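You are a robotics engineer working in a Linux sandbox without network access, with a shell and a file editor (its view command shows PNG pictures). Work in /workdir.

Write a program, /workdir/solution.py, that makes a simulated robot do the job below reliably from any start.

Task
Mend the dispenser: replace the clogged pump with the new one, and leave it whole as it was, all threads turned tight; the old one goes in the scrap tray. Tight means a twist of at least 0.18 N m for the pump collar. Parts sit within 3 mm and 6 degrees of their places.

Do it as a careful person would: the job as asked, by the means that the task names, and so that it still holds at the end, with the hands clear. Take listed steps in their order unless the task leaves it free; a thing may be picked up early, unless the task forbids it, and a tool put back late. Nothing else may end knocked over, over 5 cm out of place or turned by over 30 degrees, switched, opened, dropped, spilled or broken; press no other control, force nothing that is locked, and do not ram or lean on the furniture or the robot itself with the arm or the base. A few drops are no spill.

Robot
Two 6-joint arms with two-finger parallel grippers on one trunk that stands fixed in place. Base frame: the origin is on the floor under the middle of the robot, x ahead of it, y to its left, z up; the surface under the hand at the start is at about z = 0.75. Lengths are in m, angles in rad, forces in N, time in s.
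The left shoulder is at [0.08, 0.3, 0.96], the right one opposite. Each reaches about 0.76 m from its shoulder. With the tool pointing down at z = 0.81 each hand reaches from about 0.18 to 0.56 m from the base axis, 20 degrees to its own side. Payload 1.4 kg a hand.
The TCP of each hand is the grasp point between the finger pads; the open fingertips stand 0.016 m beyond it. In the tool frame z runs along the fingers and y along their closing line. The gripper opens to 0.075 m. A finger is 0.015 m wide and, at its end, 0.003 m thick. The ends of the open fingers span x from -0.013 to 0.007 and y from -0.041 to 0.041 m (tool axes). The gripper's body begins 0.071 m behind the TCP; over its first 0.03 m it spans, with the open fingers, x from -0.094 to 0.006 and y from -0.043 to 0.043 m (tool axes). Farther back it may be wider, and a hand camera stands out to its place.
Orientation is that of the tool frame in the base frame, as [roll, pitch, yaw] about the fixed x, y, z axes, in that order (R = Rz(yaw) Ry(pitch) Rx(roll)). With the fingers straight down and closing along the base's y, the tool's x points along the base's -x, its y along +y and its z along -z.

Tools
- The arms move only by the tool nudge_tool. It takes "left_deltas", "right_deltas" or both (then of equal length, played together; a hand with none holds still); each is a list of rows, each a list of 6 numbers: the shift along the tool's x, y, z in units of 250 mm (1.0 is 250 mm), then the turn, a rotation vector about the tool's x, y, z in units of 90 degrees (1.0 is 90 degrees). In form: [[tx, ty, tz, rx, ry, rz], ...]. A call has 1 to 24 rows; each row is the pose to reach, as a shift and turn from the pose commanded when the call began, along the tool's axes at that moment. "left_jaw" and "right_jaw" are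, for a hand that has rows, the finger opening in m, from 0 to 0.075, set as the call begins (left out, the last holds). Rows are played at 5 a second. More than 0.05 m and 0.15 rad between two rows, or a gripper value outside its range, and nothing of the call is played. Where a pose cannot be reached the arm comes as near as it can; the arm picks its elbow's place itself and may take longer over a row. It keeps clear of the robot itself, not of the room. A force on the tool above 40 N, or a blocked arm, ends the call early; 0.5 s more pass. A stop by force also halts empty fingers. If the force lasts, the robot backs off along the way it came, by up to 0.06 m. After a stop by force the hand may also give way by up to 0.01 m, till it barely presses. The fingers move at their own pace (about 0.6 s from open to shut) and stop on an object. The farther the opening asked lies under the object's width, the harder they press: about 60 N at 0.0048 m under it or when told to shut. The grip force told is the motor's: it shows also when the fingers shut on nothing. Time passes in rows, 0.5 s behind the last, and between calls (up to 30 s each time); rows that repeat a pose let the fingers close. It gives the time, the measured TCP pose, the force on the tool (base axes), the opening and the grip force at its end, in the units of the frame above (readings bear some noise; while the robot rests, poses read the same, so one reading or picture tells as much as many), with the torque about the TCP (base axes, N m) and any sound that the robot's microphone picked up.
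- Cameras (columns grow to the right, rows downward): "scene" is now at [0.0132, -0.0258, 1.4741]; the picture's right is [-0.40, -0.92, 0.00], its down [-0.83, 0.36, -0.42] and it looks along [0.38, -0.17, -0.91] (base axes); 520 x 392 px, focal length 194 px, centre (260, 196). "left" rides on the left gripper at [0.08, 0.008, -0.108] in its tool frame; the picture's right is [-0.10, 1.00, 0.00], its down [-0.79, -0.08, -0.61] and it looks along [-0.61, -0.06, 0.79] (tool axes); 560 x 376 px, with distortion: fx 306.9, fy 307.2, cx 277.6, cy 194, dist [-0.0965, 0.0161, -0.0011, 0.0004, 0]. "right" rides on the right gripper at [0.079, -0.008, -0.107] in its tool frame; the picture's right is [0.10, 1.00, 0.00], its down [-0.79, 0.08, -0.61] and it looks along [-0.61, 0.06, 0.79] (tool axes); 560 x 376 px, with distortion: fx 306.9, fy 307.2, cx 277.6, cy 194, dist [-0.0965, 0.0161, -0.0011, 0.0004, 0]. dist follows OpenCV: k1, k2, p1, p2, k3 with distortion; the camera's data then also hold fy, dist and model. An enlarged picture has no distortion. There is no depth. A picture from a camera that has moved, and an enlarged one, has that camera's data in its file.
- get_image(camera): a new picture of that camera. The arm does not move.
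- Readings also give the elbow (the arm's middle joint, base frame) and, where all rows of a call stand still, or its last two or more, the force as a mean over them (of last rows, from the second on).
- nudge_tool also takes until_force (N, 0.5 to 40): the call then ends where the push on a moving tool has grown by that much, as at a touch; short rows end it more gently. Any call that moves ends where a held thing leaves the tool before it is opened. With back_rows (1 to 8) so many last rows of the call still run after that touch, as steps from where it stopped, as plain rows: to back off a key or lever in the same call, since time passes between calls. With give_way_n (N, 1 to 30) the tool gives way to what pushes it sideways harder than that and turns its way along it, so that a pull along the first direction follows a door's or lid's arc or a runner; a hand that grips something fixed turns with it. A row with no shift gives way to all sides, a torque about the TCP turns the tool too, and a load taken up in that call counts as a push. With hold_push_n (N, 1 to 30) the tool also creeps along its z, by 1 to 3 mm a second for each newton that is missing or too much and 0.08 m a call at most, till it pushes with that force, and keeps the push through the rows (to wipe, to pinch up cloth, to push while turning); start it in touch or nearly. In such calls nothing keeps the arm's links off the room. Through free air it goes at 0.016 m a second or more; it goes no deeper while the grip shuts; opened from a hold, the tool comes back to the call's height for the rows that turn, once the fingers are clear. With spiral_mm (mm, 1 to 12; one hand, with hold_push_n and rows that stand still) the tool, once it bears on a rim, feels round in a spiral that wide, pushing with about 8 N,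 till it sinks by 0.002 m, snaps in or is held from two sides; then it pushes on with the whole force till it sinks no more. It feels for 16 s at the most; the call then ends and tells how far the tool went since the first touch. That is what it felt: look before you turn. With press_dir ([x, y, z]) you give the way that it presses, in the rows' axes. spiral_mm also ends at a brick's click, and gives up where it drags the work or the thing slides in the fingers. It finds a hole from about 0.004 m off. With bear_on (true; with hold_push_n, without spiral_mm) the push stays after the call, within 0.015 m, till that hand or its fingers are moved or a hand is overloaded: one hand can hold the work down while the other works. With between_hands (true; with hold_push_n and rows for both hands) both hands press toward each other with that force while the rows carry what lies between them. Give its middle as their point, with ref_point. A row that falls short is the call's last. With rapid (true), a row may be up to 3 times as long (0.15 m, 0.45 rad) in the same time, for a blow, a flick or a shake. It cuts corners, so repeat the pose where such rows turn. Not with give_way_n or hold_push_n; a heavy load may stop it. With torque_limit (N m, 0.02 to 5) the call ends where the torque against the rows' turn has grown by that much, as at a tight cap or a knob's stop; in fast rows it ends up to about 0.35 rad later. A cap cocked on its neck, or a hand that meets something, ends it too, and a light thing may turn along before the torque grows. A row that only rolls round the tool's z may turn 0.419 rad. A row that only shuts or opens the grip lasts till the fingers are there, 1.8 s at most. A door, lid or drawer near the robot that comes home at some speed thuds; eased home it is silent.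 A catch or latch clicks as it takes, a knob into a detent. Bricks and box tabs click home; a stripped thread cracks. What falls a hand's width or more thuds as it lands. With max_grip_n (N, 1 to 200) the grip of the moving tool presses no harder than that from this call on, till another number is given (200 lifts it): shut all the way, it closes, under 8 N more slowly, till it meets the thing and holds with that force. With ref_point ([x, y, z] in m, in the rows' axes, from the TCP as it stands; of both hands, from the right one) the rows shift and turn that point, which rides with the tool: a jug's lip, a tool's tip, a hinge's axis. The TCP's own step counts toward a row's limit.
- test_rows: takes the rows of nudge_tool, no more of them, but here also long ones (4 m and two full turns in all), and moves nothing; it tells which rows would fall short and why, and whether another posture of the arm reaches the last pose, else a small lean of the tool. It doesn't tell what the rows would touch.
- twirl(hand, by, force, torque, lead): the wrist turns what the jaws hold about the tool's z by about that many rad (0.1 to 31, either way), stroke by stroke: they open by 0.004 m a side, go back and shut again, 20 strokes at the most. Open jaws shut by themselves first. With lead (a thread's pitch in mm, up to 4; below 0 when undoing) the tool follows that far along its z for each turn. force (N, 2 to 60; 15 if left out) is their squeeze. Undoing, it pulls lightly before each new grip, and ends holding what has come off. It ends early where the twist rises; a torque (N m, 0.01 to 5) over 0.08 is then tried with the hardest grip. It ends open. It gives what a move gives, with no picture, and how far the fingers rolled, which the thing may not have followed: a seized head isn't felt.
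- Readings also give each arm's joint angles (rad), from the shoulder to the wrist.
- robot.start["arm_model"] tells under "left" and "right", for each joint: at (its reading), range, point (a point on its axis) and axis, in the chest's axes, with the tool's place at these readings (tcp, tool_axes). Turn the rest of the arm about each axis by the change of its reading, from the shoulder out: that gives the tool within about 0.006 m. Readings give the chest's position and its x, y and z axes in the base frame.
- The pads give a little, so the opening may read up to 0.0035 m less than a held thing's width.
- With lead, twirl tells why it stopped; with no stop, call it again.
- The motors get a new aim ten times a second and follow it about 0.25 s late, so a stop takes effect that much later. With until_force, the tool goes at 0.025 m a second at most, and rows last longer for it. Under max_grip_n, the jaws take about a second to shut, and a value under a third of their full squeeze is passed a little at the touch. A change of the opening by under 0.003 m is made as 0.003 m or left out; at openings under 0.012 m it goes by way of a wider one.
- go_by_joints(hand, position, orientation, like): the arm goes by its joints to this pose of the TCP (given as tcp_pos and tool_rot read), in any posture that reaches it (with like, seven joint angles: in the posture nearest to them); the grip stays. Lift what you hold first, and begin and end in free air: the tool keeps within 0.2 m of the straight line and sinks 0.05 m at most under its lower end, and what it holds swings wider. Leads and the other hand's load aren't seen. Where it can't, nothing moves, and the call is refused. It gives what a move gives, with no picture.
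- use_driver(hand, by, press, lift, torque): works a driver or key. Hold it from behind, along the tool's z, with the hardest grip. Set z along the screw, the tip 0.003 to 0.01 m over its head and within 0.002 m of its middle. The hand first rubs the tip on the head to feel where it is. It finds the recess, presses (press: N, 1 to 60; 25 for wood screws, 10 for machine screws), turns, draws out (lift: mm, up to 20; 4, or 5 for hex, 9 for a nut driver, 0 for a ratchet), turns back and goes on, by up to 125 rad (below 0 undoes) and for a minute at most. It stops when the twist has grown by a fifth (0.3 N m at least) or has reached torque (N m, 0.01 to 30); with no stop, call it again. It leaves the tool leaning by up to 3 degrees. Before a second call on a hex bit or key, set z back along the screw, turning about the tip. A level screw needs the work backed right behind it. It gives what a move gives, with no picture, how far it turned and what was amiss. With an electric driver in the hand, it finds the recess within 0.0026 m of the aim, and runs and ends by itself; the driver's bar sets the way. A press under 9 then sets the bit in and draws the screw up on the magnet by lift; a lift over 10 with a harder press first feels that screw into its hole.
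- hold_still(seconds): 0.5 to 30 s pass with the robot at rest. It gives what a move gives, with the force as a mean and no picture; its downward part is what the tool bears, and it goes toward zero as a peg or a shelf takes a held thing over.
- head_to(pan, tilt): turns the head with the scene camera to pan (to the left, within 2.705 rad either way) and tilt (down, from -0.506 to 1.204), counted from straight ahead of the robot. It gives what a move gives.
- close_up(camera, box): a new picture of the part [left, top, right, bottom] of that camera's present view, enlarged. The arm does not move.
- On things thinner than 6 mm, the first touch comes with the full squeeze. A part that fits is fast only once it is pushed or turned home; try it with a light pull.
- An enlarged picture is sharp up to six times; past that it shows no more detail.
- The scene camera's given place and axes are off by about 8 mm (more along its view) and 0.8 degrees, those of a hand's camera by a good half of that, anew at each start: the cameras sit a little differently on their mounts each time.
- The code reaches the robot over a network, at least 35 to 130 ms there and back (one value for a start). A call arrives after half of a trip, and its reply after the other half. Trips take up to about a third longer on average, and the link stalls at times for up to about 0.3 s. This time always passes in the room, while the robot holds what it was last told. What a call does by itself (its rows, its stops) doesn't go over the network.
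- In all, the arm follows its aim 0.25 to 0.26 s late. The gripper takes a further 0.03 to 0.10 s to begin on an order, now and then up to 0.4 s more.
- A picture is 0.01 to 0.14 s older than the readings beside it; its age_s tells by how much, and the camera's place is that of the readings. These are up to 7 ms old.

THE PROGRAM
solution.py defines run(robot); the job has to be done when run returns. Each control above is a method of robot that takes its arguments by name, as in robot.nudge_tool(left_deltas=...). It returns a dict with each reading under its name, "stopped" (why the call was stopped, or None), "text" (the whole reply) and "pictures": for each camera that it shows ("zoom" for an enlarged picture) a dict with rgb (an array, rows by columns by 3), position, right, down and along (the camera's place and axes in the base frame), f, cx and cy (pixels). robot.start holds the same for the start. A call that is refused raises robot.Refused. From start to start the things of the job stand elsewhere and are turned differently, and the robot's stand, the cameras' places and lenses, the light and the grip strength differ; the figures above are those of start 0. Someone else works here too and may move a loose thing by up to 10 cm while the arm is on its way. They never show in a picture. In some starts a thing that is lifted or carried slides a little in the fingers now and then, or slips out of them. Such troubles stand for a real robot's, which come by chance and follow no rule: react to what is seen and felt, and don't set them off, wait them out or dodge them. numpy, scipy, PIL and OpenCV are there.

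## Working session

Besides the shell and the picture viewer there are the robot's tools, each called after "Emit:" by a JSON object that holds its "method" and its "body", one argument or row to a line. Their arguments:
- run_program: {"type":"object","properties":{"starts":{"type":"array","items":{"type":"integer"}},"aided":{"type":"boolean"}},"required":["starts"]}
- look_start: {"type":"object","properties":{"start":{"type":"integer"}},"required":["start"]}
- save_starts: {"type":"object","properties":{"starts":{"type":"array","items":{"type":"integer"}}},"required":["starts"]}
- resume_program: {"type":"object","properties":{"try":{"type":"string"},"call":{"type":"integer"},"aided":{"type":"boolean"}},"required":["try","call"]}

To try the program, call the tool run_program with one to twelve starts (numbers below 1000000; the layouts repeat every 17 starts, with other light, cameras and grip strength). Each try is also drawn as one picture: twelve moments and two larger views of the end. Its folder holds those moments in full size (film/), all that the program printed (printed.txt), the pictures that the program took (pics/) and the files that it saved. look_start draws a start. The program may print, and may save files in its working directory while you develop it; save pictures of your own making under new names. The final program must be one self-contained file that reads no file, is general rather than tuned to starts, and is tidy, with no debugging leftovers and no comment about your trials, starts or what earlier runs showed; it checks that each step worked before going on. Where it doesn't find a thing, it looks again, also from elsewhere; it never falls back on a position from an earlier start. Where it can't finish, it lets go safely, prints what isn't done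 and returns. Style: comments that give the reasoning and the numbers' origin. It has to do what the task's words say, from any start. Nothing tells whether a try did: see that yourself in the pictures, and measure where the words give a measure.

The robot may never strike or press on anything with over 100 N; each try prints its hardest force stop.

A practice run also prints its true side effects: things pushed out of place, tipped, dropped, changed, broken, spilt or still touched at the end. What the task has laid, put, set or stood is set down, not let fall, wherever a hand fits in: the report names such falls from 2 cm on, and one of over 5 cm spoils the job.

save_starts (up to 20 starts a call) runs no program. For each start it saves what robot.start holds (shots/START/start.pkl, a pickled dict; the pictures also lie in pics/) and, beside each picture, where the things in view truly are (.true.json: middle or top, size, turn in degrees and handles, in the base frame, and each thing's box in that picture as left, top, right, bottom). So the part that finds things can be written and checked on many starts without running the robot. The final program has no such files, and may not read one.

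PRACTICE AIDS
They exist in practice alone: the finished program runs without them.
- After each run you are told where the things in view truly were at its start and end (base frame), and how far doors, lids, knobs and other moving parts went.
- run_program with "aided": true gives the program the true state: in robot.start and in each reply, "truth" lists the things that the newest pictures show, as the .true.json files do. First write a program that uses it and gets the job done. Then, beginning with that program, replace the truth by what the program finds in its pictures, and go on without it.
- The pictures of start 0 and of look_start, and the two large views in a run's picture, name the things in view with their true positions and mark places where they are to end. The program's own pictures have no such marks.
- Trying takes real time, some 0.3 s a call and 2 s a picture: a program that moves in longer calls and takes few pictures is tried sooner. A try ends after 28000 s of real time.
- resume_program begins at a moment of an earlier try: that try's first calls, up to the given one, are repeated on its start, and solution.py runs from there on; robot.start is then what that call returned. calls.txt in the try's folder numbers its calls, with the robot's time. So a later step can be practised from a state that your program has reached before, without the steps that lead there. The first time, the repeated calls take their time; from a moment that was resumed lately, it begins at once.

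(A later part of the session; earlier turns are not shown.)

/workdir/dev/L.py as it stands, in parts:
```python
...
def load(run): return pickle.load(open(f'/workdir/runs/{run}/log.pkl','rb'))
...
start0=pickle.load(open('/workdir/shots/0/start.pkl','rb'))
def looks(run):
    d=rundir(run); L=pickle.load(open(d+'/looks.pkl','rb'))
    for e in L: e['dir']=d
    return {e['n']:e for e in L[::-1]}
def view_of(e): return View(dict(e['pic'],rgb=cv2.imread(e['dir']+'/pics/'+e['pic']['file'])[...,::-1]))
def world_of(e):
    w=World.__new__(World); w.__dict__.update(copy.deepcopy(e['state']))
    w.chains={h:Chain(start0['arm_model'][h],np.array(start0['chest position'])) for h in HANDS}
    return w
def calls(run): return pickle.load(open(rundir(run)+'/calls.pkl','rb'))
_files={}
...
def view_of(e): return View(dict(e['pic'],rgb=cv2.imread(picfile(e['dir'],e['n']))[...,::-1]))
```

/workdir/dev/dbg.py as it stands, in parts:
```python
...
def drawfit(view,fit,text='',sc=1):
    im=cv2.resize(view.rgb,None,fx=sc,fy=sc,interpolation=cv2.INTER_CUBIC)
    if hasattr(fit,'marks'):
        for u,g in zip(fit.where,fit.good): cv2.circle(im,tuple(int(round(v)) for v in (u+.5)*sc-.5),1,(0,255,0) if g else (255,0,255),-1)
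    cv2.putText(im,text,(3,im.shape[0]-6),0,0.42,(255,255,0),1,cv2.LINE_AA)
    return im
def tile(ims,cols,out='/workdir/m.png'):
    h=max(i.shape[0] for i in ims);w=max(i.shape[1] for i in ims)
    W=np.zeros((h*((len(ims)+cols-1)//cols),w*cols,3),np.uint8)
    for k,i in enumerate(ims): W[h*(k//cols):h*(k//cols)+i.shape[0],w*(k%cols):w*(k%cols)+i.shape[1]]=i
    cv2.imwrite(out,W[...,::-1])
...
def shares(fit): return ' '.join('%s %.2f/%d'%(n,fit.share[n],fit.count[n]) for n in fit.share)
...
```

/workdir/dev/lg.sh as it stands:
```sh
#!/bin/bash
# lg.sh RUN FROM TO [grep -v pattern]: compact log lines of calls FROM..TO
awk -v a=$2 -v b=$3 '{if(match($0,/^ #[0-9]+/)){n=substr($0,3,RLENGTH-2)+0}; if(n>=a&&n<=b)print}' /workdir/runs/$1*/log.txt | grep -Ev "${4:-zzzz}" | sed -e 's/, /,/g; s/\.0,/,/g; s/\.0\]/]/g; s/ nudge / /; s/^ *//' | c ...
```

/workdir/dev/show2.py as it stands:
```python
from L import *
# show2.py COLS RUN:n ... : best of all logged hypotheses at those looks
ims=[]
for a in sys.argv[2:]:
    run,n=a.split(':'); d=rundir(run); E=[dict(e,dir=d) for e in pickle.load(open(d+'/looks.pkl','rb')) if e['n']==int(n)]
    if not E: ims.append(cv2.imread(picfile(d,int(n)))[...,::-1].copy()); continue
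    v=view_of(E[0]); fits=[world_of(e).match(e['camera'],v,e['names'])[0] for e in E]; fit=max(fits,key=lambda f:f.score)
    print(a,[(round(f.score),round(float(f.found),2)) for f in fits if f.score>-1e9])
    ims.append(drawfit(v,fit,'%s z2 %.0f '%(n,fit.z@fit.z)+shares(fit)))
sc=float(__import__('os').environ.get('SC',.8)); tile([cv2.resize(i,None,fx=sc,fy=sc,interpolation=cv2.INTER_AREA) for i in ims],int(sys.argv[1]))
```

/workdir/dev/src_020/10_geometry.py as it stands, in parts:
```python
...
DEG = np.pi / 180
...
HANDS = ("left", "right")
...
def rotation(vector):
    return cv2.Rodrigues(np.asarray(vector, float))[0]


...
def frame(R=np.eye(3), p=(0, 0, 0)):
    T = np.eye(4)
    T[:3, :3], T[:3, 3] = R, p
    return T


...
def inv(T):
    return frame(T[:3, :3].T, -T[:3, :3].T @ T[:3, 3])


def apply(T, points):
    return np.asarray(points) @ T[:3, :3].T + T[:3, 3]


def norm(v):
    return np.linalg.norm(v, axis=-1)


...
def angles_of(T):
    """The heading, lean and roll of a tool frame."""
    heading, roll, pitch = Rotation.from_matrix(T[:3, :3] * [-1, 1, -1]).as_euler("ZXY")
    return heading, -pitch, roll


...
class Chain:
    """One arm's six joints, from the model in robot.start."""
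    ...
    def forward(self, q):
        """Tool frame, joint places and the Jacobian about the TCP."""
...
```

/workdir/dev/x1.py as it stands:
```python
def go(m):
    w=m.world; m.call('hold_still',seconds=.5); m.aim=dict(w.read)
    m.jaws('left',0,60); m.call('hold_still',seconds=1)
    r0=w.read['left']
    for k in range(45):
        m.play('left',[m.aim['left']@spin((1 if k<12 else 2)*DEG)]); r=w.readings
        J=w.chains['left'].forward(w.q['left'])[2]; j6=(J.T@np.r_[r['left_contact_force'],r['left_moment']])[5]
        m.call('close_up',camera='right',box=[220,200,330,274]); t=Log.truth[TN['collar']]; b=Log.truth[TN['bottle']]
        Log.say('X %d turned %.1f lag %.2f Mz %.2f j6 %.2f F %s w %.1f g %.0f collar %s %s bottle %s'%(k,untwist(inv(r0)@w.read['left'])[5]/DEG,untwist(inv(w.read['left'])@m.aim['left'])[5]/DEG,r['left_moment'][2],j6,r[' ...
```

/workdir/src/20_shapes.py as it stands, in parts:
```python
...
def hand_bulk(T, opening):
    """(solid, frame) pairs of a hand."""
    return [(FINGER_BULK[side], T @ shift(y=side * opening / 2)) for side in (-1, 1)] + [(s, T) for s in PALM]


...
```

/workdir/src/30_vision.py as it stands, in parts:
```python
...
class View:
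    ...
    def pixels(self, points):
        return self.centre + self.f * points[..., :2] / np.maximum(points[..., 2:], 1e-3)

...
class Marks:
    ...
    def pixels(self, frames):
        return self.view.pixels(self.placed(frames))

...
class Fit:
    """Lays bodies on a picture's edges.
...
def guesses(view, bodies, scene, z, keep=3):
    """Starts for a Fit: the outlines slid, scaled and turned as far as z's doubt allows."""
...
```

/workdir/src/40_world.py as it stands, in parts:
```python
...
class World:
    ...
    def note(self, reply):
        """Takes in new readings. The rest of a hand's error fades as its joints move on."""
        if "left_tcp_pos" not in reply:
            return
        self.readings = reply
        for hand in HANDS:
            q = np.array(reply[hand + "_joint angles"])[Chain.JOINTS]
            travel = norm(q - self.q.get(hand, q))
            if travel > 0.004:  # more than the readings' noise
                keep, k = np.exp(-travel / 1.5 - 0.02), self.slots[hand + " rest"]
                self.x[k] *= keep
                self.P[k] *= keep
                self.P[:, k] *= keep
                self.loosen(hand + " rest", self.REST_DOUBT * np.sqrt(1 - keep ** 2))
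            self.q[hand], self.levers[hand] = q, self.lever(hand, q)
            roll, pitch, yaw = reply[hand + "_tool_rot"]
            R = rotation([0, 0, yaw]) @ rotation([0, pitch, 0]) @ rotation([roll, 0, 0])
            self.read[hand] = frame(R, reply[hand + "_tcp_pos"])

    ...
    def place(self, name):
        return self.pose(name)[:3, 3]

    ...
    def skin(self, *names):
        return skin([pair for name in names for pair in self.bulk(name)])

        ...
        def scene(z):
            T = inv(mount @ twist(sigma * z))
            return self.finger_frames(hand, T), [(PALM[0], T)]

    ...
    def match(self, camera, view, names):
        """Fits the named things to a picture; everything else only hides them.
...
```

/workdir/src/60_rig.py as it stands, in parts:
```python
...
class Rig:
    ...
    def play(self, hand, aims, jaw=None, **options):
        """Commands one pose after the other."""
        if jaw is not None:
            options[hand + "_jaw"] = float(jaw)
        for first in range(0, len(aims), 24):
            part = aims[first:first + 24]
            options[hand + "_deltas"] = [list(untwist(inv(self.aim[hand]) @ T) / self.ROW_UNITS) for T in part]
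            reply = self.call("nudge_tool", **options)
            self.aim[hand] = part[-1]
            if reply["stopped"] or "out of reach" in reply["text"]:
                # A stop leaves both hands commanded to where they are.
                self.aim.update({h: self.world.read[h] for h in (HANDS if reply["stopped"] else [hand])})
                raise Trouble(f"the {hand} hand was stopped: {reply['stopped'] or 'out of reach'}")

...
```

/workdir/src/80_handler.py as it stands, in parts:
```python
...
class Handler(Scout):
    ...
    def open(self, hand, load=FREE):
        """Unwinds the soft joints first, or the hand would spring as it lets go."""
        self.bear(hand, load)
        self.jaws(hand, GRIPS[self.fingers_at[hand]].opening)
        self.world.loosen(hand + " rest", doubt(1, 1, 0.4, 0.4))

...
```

```bash
cd /workdir/dev; cat > g1.py <<'E'
from L import *
def read(r,h):
    a,b,c=r[h+'_tool_rot']; return frame(rotation([0,0,c])@rotation([0,b,0])@rotation([a,0,0]),r[h+'_tcp_pos'])
def gap(r):
    B={h:hand_bulk(read(r,h),r[h+'_width']) for h in HANDS}
    G=[(min(s.gap(T,skin([p])),t.gap(U,skin([(s,T)]))),i,j) for i,(s,T) in enumerate(B['left']) for j,p in enumerate(B['right']) for t,U in [p]]
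    g,i,j=min(G); return round(g*1e3,1),i,j
for d in sorted(glob.glob('/workdir/runs/02[01]*')):
    C=pickle.load(open(d+'/calls.pkl','rb')); ok=[]
    for n,(name,kw,r) in enumerate(C):
        if name=='nudge_tool':
            if 'other arm' in r['text']: print(d[-10:],n+1,'MET',gap(r),np.round(np.array(angles_of(read(r,'left')))/DEG),np.round(np.array(angles_of(read(r,'right')))/DEG),r['left_width'],[l[-150:] for l in r['text'].split('\n') if 'other arm' in l][:1] if 0 else '')
            elif norm(np.subtract(r['left_tcp_pos'],r['right_tcp_pos']))<.12: ok.append((*gap(r),n+1))
    print(d[-10:],sorted(ok)[:3])
E
python3 g1.py; grep -h 'other arm' ../runs/021_start4/log.txt | head -1 | cut -c100-600
```

```text
020_start0 [(np.float64(-6.2), 0, 0, 529), (np.float64(-5.8), 0, 0, 501), (np.float64(-5.6), 0, 0, 515)]
020_start1 [(np.float64(13.0), 0, 0, 90), (np.float64(13.8), 0, 0, 85), (np.float64(14.4), 0, 0, 87)]
020_start2 []
020_start3 [(np.float64(-0.7), 1, 1, 152), (np.float64(-0.6), 1, 1, 142), (np.float64(0.1), 1, 1, 188)]
021_start0 555 MET (np.float64(24.8), 0, 0) [25. 20.  0.] [32. 76. -2.] 0.021 
021_start0 [(np.float64(-7.7), 0, 0, 497), (np.float64(-7.6), 0, 0, 482), (np.float64(-7.3), 0, 0, 468)]
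021_start1 []
021_start2 [(np.float64(-3.9), 0, 0, 421), (np.float64(-3.7), 0, 0, 154), (np.float64(-3.7), 0, 0, 494)]
021_start3 758 MET (np.float64(21.2), 0, 0) [32. 18. -1.] [35. 76.  1.] 0.0663 
021_start3 762 MET (np.float64(30.3), 0, 2) [35. 24.  2.] [35. 76.  1.] 0.0663 
021_start3 [(np.float64(-0.3), 0, 0, 132), (np.float64(-0.2), 1, 1, 487), (np.float64(-0.1), 0, 0, 121)]
021_start4 69 MET (np.float64(19.5), 0, 0) [29. 22. -4.] [35. 78.  1.] 0.066 
021_start4 73 MET (np.float64(27.9), 0, 0) [29. 26.  1.] [35. 78.  1.] 0.066 
021_start4 [(np.float64(19.5), 0, 0, 70), (np.float64(19.5), 0, 0, 71), (np.float64(19.8), 0, 0, 68)]
021_start5 [(np.float64(-1.6), 0, 0, 143), (np.float64(-1.6), 0, 0, 164), (np.float64(-1.4), 0, 0, 154)]
021_start7 [(np.float64(-6.7), 0, 0, 538), (np.float64(-6.6), 0, 0, 552), (np.float64(-5.7), 0, 0, 510)]
021_start8 559 MET (np.float64(23.0), 4, 2) [19. 21. -2.] [27. 79.  3.] 0.0208 
021_start8 [(np.float64(-2.7), 0, 0, 152), (np.float64(-1.6), 0, 0, 131), (np.float64(-1.5), 0, 0, 142)]
 Mz 0.12 w 66.0 g 0 left hand out of reach, approached as far as the arm can: row 1 (row 1: the arm would meet the other arm; short by 0.004 m and 0.017 rad) | the right forearm leant on something, up to 12 N
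```

```bash
cd /workdir/dev; cat > g2.py <<'E'
from L import *
from g1x import *
ch={h:Chain(start0['arm_model'][h],np.array(start0['chest position'])) for h in HANDS}
T,P,J=ch['right'].forward(ch['right'].zero); print(P*1e3, T[:3,3]*1e3, ch['right'].axes)
for run,n in (('021_start0',555),('021_start3',758),('021_start3',762),('021_start4',69),('021_start4',73),('021_start8',559)):
    r=calls(run)[n-1][2]; q=np.array(r['right_joint angles'])[Chain.JOINTS]; T,P,J=ch['right'].forward(q); L=read(r,'left'); R=read(r,'right')
    print(run,n,'cam in right tool',apply(inv(R),apply(L,[.08,.008,-.108]))*1e3,'joints',apply(inv(T),P[2:]).round(3).tolist(),[l.strip() for l in r['text'].split('\n') if 'leant' in l])
E
sed -n '1,3p' g1.py > g1x.py; python3 g2.py; grep -h -o 'the [a-z]* [a-z ]* leant.*' ../runs/02*/log.txt | sort | uniq -c; ls ../runs/021_start4/film
```

```text
[[  60.  -299.9  919. ]
 [  80.  -299.9  959.9]
 [ 200.2 -300.1 1195. ]
 [ 442.  -300.5 1123.1]
 [ 479.5 -300.6 1048.1]
 [ 439.1 -299.8 1013.9]] [ 391.6 -297.1  884.1] [[ 0.    0.    1.  ]
 [ 0.    1.    0.  ]
 [ 0.    1.    0.  ]
 [ 0.    1.    0.  ]
 [-1.    0.    0.03]
 [-0.03  0.02 -1.  ]]
021_start0 555 cam in right tool [-142.43   24.66 -136.7 ] joints [[-0.264, -0.076, -0.354], [-0.047, -0.034, -0.232], [-0.083, 0.004, -0.166], [-0.044, 0.0, -0.131]] ['the right forearm leant on something, up to 11 N']
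021_start3 758 cam in right tool [-144.01   24.22 -141.57] joints [[-0.251, -0.082, -0.375], [-0.049, -0.034, -0.232], [-0.083, 0.006, -0.166], [-0.044, 0.0, -0.131]] ['the right forearm leant on something, up to 14 N']
021_start3 762 cam in right tool [-147.5    18.32 -146.96] joints [[-0.252, -0.08, -0.374], [-0.049, -0.034, -0.232], [-0.083, 0.006, -0.166], [-0.044, 0.0, -0.131]] []
021_start4 69 cam in right tool [-139.25   16.56 -140.52] joints [[-0.251, -0.089, -0.372], [-0.049, -0.036, -0.231], [-0.083, 0.005, -0.166], [-0.044, 0.0, -0.131]] ['the right forearm leant on something, up to 12 N']
021_start4 73 cam in right tool [-144.5    18.05 -144.05] joints [[-0.252, -0.088, -0.371], [-0.049, -0.036, -0.231], [-0.083, 0.005, -0.166], [-0.044, 0.0, -0.131]] []
021_start8 559 cam in right tool [-130.24   25.   -116.32] joints [[-0.284, -0.065, -0.323], [-0.052, -0.041, -0.227], [-0.083, 0.007, -0.166], [-0.044, 0.0, -0.131]] ['the right forearm leant on something, up to 7 N']
      4 the right forearm leant on something, up to 10 N
      5 the right forearm leant on something, up to 11 N
      3 the right forearm leant on something, up to 12 N
      2 the right forearm leant on something, up to 13 N
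      2 the right forearm leant on something, up to 14 N
      1 the right forearm leant on something, up to 4 N
      3 the right forearm leant on something, up to 5 N
      2 the right forearm leant on something, up to 6 N
      1 the right forearm leant on something, up to 6 N | heard: pop
      3 the right forearm leant on something, up to 7 N
      3 the right forearm leant on something, up to 8 N
00_0s.png
01_10s.png
02_26s.png
03_32s.png
04_45s.png
05_57s.png
06_68s.png
07_81s.png
08_93s.png
09_102s.png
10_116s.png
11_125s.png
```

```bash
cd /workdir; for d in runs/02*; do awk -v d=${d#runs/} '/^>>/{s=$2" "$3} /leant/{c[s]++} END{for(k in c) printf "%s %s x%d; ",d,k,c[k]}' $d/log.txt; done; echo; python3 - <<'E'
import cv2,glob
a=cv2.imread('/workdir/runs/021_start4/film/07_81s.png'); print(a.shape); 
f=sorted(glob.glob('/workdir/runs/021_start3/film/*')); b=cv2.imread(f[-1]); print(f[-1])
import numpy as np
im=np.hstack([a,b]); cv2.imwrite('/workdir/m.png',(255*(im/255.)**.7).astype(np.uint8))
E
```

```text
021_start0 withdraw @555 x1; 021_start0 line_up head x5; 021_start3 fetch cover x12; 021_start3 withdraw @758 x3; 021_start4 set_down right x3; 021_start4 withdraw @69 x3; 021_start8 withdraw @559 x1; 021_start8 line_up head x1; 
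(400, 640, 3)
/workdir/runs/021_start3/film/11_989s.png
```

View /workdir/m.png

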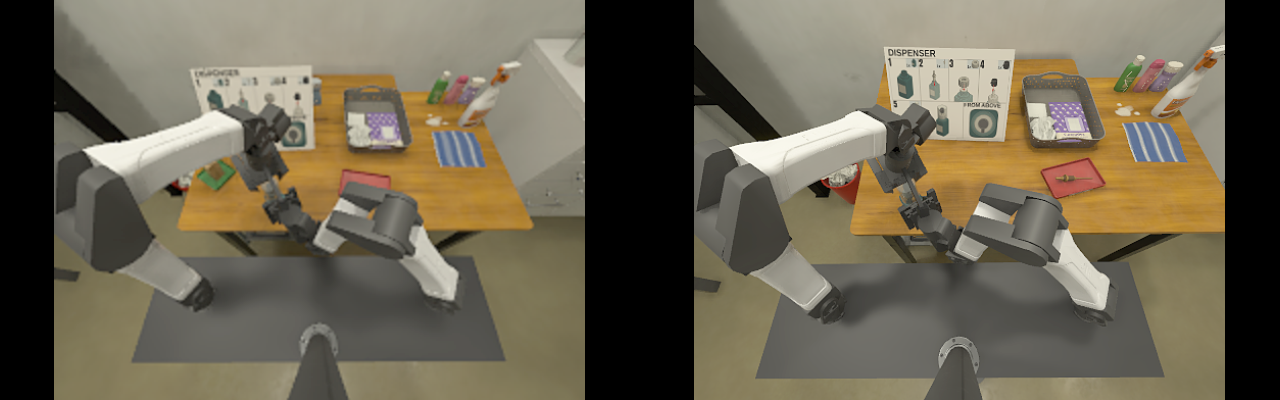

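```bash
cd /workdir; f() { n=$(grep -m1 -B1 "$2" runs/$1/log.txt | grep -o '@[0-9]*' | tr -d @); dev/lg.sh $1 $((n-$3)) $n | cut -c1-${4:-125} | grep -v '^!!'; echo; }; f 021_start5 'bottle does not rest' 12; f 021_start7 'cover does not rest' 11; f 021_start5 'new pump does not sit' 3 150;  f 021_start3 'cover does not sit' 3 170
```

```text
#25 t34 r 1x[-1.4,-1.6,-0.3,0.1,-0.2,0.2]  p [408.1,159.2,829.7] F [1.1,0.9,-3.7] Mz -0.02 w 75.0 g 0 
#26 t34 r 1x[-2.2,1.5,0.2,-0.1,-0.6,0.1]  p [409.4,159.7,831.6] F [0,0.5,-0.4] Mz -0.03 w 75.0 g 0 
#27 t35 r 1x[-0.1,2.3,-0.5,-0,0.1,-0.2]  p [407.4,161.3,831.8] F [1.1,-0.9,-0.2] Mz 0.03 w 75.0 g 0 
#28 t37 r 6x[0.7,-0.6,27.2,0.1,0.1,-0.1]  p [422.9,181.2,831] F [-0.1,-1.6,1.1] Mz -0.03 w 75.0 g 0 
#29 look right x1.1 z2 7 bottle 0.68/157 old pump 0.00/0 collar 0.91/35 head 0.84/19 cover 0.85/46
#30 t38 r 1x[5.3,4.4,1.3,0.4,0.6,-0.1]  p [419.8,183.2,825.7] F [-0.9,-1.3,0] Mz 0.01 w 75.0 g 0 
#31 t40 r 1x[0,0,0,0,0,0] {'max_grip_n': 40,'right_jaw': 0.0} p [420.9,184,826.4] F [0,-0.9,0.7] Mz 0.05 w 57.8 g 35 
#32 t42 r 12x[-80.9,-0.1,0.5,-0.1,-9.8,-0.4]  p [422.2,185.7,850.2] F [0.1,0,-4.8] Mz 0.0 w 57.8 g 36 
#33 look right x1.0 z2 0 bottle 0.61/117 old pump 0.00/0 collar 0.84/31 head 0.58/12 cover 0.84/32
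#33 look right x1.0 z2 0 bottle 0.78/119 old pump 0.00/0 collar 0.75/32 head 0.60/10 cover 0.74/31
>> set_down right @33 t42
#34 t45 r 8x[18.8,34.9,-75.2,20.5,1.8,6.7]  p [352.3,140.7,842.3] F [0.3,0.4,-4.6] Mz -0.01 w 57.8 g 36 
#35 look right x1.0 z2 0 bottle 0.86/119 old pump 0.00/0 collar 0.91/32 head 0.80/10 cover 0.94/31
#36 t47 r 2x[4.1,-1.1,-1.5,0.3,0.2,-0.1]  p [351.6,139.1,841.6] F [-0.3,0.9,-4.4] Mz 0.04 w 57.8 g 35 
#37 t48 r 2x[4,-0.4,0.5,-0.1,0.1,-0.2]  p [351.9,139.5,842] F [-1.3,-2,-2.5] Mz 0.02 w 57.8 g 35 
>> withdraw  @37 t48
>> set_down right @37 t48

#57 t79 l 1x[1.7,0.1,2.7,-0.3,-0.1,-0.1]  p [343.3,133.9,943.9] F [2.2,-0.6,1] Mz -0.03 w 65.9 g 0 
#58 t81 l 6x[0.3,1.3,27.4,-0.3,0.1,0]  p [348.7,136.3,917.4] F [-0.6,-1.1,1] Mz -0.01 w 65.9 g 0 
#59 look left x1.4 z2 0 bottle 0.48/41 old pump 0.75/4 collar 0.86/92 head 0.50/101 cover 0.87/149
#59 look left x1.4 z2 0 bottle 0.44/40 old pump 0.67/3 collar 0.82/92 head 0.49/101 cover 0.87/149
#59 look left x1.4 z2 0 bottle 0.44/40 old pump 0.67/3 collar 0.82/92 head 0.49/101 cover 0.86/148
#60 t83 l 1x[0,0,0,0,0,0] {'max_grip_n': 30,'left_jaw': 0.0} p [347.8,136.7,916.3] F [-0.9,-0.3,0.4] Mz 0.08 w 51.9 g 26 
#61 t84 l 2x[-3.1,-3.1,-8.9,1.1,-1.1,-0.3]  p [348.9,136.1,921.9] F [0.4,-0.5,-0.3] Mz 0.03 w 51.9 g 27 heard: pop
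#62 t85 l 1x[-4.3,-2.9,-5.8,1,-1,-0.2]  p [351.6,133.7,927.6] F [-1.1,1,-1.9] Mz -0.03 w 51.9 g 27 
#63 t88 l 11x[-12.5,3.6,-66.5,-2,2.1,0.4]  p [347,136.9,996.4] F [0,-0.3,-0.8] Mz -0.01 w 51.9 g 26 
#64 look left x1.4 z2 0 cover 0.92/156
= cover est [347.5,136.9,924.7] yaw -54 tilt 0.4 TRUE(#64) [0.348,0.138,0.964] z [0.925,1.003] yaw -143.0 tilt 0
>> park cover @64 t88
>> set_down left @64 t88
#65 t110 l 18x[10.4,258.2,165.6,-1.4,0.2,-4]  p [308.5,391.5,838.6] F [0.8,0.8,1.5] Mz -0.03 w 51.9 g 26 
#66 look left x1.4 z2 0 cover 0.95/156
#67 t111 l 2x[0.1,0.3,4.1,0.5,0,0.1]  p [308.3,392.4,838.4] F [-1.8,-1,5.8] Mz 0.01 w 51.9 g 26 
#68 t112 l 2x[0.2,-1,4,0.4,0.1,0.1]  p [308.7,392.6,838] F [-2.6,-1.2,10.3] Mz 0.01 w 51.8 g 26 
>> withdraw  @68 t112

#358 t477 l 1x[0,0,0,0,0,0] {'left_jaw': 0.024} p [354.9,152,901.4] F [-0.7,-0.6,0] Mz 0.02 w 23.5 g 0 
#359 t479 l 6x[-0.9,0.4,-39.3,-0,-0.3,0.1]  p [342,158,935.4] F [-0.9,0.1,-0.6] Mz 0.02 w 23.5 g 0 
>> check_seat new pump @359 t479
#360 look left x1.7 z2 1 bottle 0.72/168 new pump 0.70/90
#361 look right x1.7 z2 0 bottle 0.50/99 new pump 0.32/57
#361 look right x1.7 z2 2 bottle 0.24/111 new pump 0.89/55
#361 look right x1.7 z2 0 bottle 0.20/111 new pump 0.83/59
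>> withdraw  @361 t479

#611 t779 l 1x[0,0,0,0,0,0] {'left_jaw': 0.066} p [356.2,149.7,910.9] F [-0.1,1,-0.5] Mz -0.05 w 66.3 g 0 
#612 t781 l 7x[-1.1,-2.3,-41.9,0.1,-0.7,0.1]  p [348.4,153.1,945.5] F [0.1,0,-1] Mz -0.02 w 66.3 g 0 
>> check_seat cover @612 t781
#613 look left x1.8 z2 2 bottle 0.64/115 collar 0.76/119 head 0.72/107 cover 0.51/161 new pump 0.00/2
#614 look right x1.6 z2 0 bottle 0.47/74 collar 0.68/50 head 0.79/19 cover 0.43/69 new pump 0.00/0
#614 look right x1.6 z2 0 bottle 0.48/75 collar 0.70/50 head 0.79/19 cover 0.37/70 new pump 0.00/0
#614 look right x1.6 z2 0 bottle 0.46/75 collar 0.70/50 head 0.79/19 cover 0.37/71 new pump 0.00/0
>> withdraw  @614 t781
```

```bash
cd /workdir/dev; grep '= spares' ../runs/021_start7/log.txt | cut -c1-140; SC=0.75 python3 show2.py 3 021_start5:360 021_start5:361 021_start3:613 021_start3:614 021_start7:66 021_start1:17 && echo ok
```

```text
    = spares est [428.9, 431.4, 750.0] yaw 33 tilt 0.0 TRUE(#9) [0.397, 0.393, 0.793] z [0.75, 0.836] yaw -59.0 tilt 0
    = spares est [417.9, 427.4, 750.0] yaw 33 tilt 0.0 TRUE(#81) [0.397, 0.393, 0.793] z [0.75, 0.836] yaw -59.0 tilt 0
    = spares est [415.3, 426.1, 750.0] yaw 33 tilt 0.0 TRUE(#94) [0.397, 0.393, 0.793] z [0.75, 0.836] yaw -59.0 tilt 0
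    = spares est [413.1, 425.1, 750.0] yaw 33 tilt 0.0 TRUE(#109) [0.398, 0.393, 0.793] z [0.75, 0.836] yaw -59.0 tilt 0
021_start5:360 [(64, 0.71)]
021_start5:361 [(14, 0.42), (23, 0.48), (21, 0.45)]
021_start3:613 [(86, 0.65)]
021_start3:614 [(23, 0.54), (24, 0.53), (23, 0.52)]
021_start7:66 [(39, 0.95)]
021_start1:17 [(23, 0.42), (23, 0.39), (25, 0.41), (86, 0.71), (86, 0.72), (24, 0.41)]
ok
```

View /workdir/m.png

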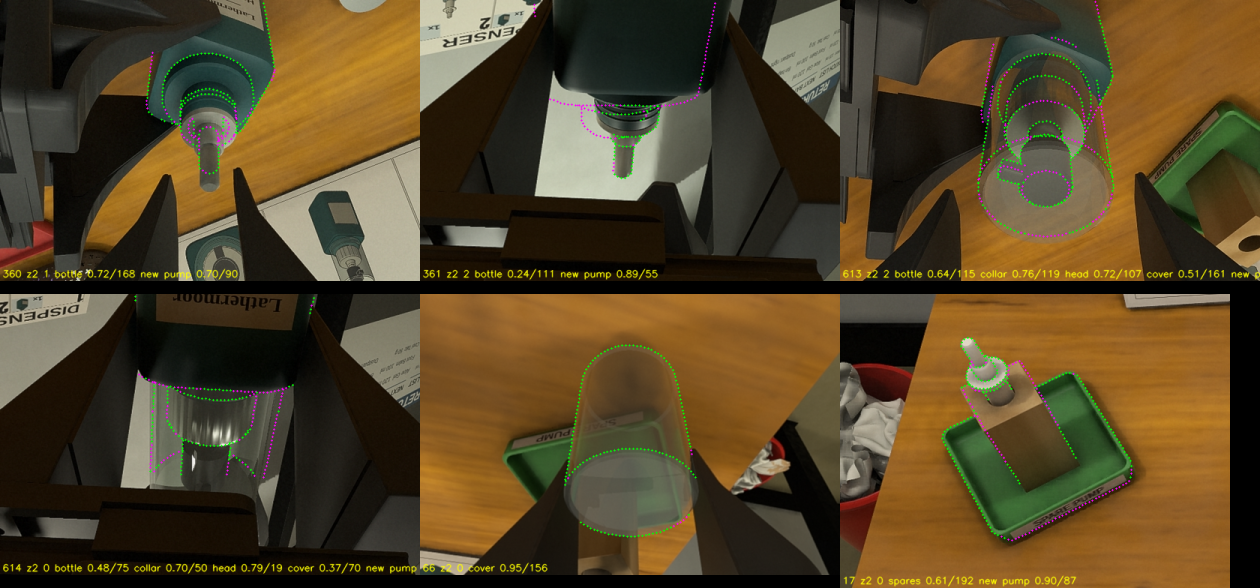

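```bash
cd /workdir/dev; cat > s3.py <<'E'
from L import *
import re
for d in sorted(glob.glob('/workdir/runs/021*')):
    out=[]
    for l in open(d+'/log.txt'):
        m=re.match(r'    = (bottle|spares|scrap) est \[(.*?)\] .*TRUE\(#\d+\) \[(.*?)\]',l)
        if m and len(out)<4: out.append('%s %s'%(m[1][:3],np.round(np.array(eval(m[2]))[:2]-1e3*np.array(eval(m[3]))[:2]).astype(int)))
    E=[dict(e,dir=d) for e in pickle.load(open(d+'/looks.pkl','rb'))]
    e=next((e for e in E if e['camera']!='scene'),E[-1]); w=world_of(e); print(d[-6:],*out,'cam',(w.x[w.slots['scene']]*[1e3,1e3,1e3,57,57,57]).round(1))
E
python3 s3.py; ../dev/lg.sh 021_start5 296 358 'nudge' | grep -v ' t[0-9]* [lr] ' | cut -c1-100 | awk '!s[$1]++' | sed 's/look //; s/new pump/np/' | tr '\n' ';'; python3 - <<'E'
import pickle,glob,numpy as np
from L import *
for n,e in sorted(looks('021_start5').items()):
    if 296<n<362 and 'new pump' in e['truth']:
        w=world_of(e); t=e['truth']['new pump']; print(n,round(w.place('new pump')[2]*1e3-t['foot_top_z'][0]*1e3),end=' | ')
E
```

```text
start0 bot [7 5] spa [6 5] scr [7 5] bot [1 2] cam [ -5.3   0.7 -10.    0.2   0.4  -0.6]
start1 cam [ 19.  -10.1  -6.5   0.3   1.5  -0.1]
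start2 bot [  5 -39] spa [  3 -42] scr [  9 -50] bot [ -9 -13] cam [18.2 -2.5  2.2  0.1  0.6  0.1]
start3 bot [-6  8] spa [-8 11] scr [-1  2] bot [ 5 -1] cam [ -6.6   3.5 -34.4   0.3   0.   -0.1]
start4 bot [-5  3] spa [-8  3] scr [-5  2] bot [-1  0] cam [ 0.9  1.1 -3.1 -0.   0.1 -0.2]
start5 bot [-8  3] spa [-9  4] scr [-9  2] bot [-10   0] cam [ 0.6  4.  -4.1  0.4  0.4 -0.6]
start7 bot [29 23] spa [32 38] scr [38 79] bot [10 13] cam [ -3.8 -15.6  10.9   1.6  -0.9  -0.3]
start8 bot [ 6 -1] spa [9 6] scr [ 8 -9] bot [-2  7] cam [  1.9  -1.4 -10.3  -0.1   0.    0. ]
#297 right x1.2 z2 0 bottle 0.86/179;#302 right x1.1 z2 1 bottle 0.84/149;= bottle est [361.7,148.7,750] yaw 40 tilt 0.0 TRUE(#302) [0.368,0.148,0.811] z [0.75,0.871] yaw -14;>> fetch np @302 t427;#304 left x2.2 z2 1 spares 0.99/177 np 0.95/126;#306 left x2.0 z2 0 spares 1.00/196 np 0.97/145;#308 left x1.9 z2 1 spares 0.99/193 np 0.99/142;#311 left x1.6 z2 1 spares 0.99/179 np 0.96/138;#315 left x1.5 z2 0 np 0.97/151;#317 left x1.5 z2 0 np 0.97/149;#319 right x1.6 z2 0 np 0.96/27 bottle 0.56/102;#320 left x2.5 z2 1 np 0.96/197 bottle 0.73/196;#322 right x1.6 z2 0 np 1.00/29 bottle 0.61/114;#323 left x2.4 z2 0 np 0.96/203 bottle 0.75/197;#329 right x1.6 z2 0 np 0.97/38 bottle 0.63/111;#330 left x1.6 z2 1 np 0.94/126 bottle 0.68/189;#334 right x1.6 z2 0 np 0.89/44 bottle 0.65/114;#335 left x1.5 z2 0 np 0.91/117 bottle 0.79/176;#356 right x1.7 z2 1 np 0.95/38 bottle 0.51/109;297 0 | 302 0 | 304 0 | 306 0 | 308 0 | 311 0 | 315 0 | 317 3 | 319 2 | 320 1 | 322 2 | 323 2 | 329 2 | 330 2 | 334 3 | 335 2 | 356 1 | 360 -5 | 361 -5 | 
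```

```bash
cd /workdir/dev; cat > cand.py <<'E'
from L import *
# cand.py RUN:n ... : all candidate fits of the first hypothesis
ims=[]
for a in sys.argv[1:]:
    run,n=a.split(':'); e=looks(run)[int(n)]; w=world_of(e); v=view_of(e); F=[]
    def best_fit(view,bodies,scene,n):
        zero=np.zeros(n); F[:]=[Fit(view,bodies,scene,z) for z in [zero]+guesses(view,bodies,scene,zero)]; 
        f0=Fit(view,bodies,scene,zero,reaches=(2,)); f0.where=f0.marks.pixels(scene(zero)[0]); F.insert(0,f0); return F[0]
    w.match(e['camera'],v,e['names'])
    for f in F: print(a,round(f.score),round(f.z@f.z,1),shares(f))
    for f in F[:2]+[max(F,key=lambda f:f.score)]:
        im=drawfit(v,f,'',2); c=(2*f.where.mean(0)).astype(int); x=np.clip(c[0]-200,0,720); y=np.clip(c[1]-200,0,752-420); ims.append(im[y:y+420,x:x+400])
tile(ims,3)
E
python3 cand.py 021_start5:360 021_start3:613
```

```text
Traceback (most recent call last):
  File "/workdir/dev/cand.py", line 11, in <module>
    for f in F[:2]+[max(F,key=lambda f:f.score)]:
                    ~~~^^^^^^^^^^^^^^^^^^^^^^^^
ValueError: max() iterable argument is empty
```

View /workdir/m.png

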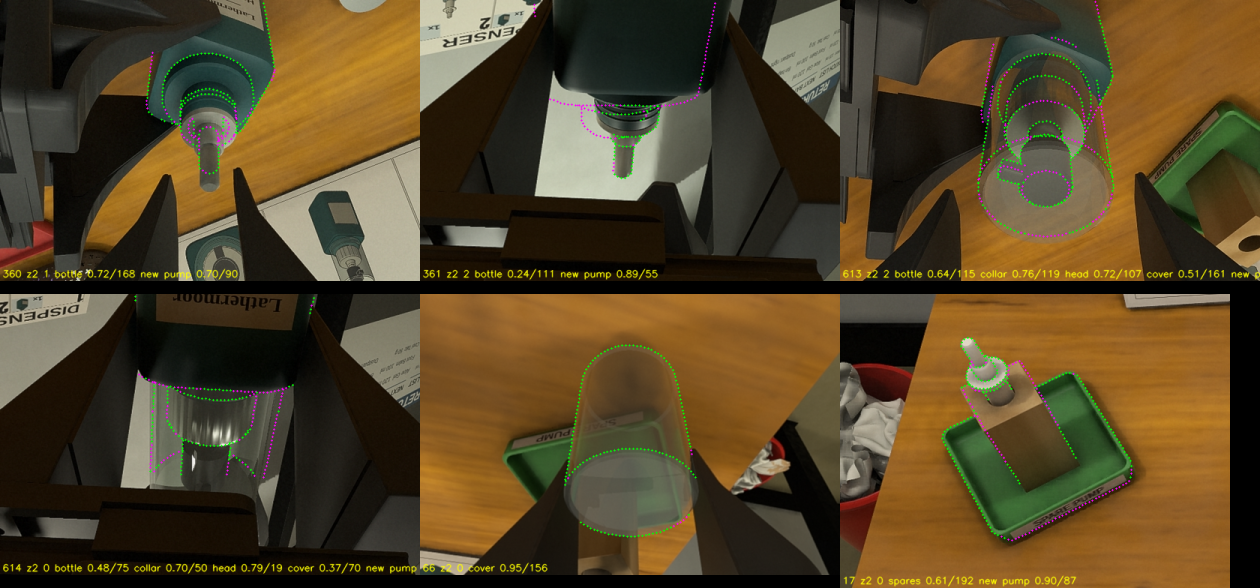

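```bash
cd /workdir/dev; sed -i 's/^    w.match(e/    sys.modules["L"].best_fit=best_fit; w.match(e/' cand.py; rm -f ../m.png; python3 cand.py 021_start5:360 021_start3:613
```

```text
021_start5:360 50 0.2 bottle 0.66/167 new pump 0.59/90
021_start5:360 64 0.6 bottle 0.72/168 new pump 0.70/90
021_start5:360 64 0.6 bottle 0.72/169 new pump 0.70/89
021_start5:360 52 1.6 bottle 0.70/171 new pump 0.52/108
021_start5:360 50 1.0 bottle 0.72/159 new pump 0.56/88
021_start3:613 37 0.5 bottle 0.48/114 collar 0.64/119 head 0.44/107 cover 0.32/161 new pump 0.00/2
021_start3:613 76 1.3 bottle 0.64/114 collar 0.78/119 head 0.72/107 cover 0.34/161 new pump 0.00/2
021_start3:613 86 1.6 bottle 0.64/115 collar 0.76/119 head 0.72/107 cover 0.51/161 new pump 0.00/2
021_start3:613 79 1.2 bottle 0.64/114 collar 0.82/119 head 0.72/107 cover 0.38/160 new pump 0.00/2
021_start3:613 83 2.8 bottle 0.55/114 collar 0.64/119 head 0.69/106 cover 0.61/163 new pump 0.00/2
```

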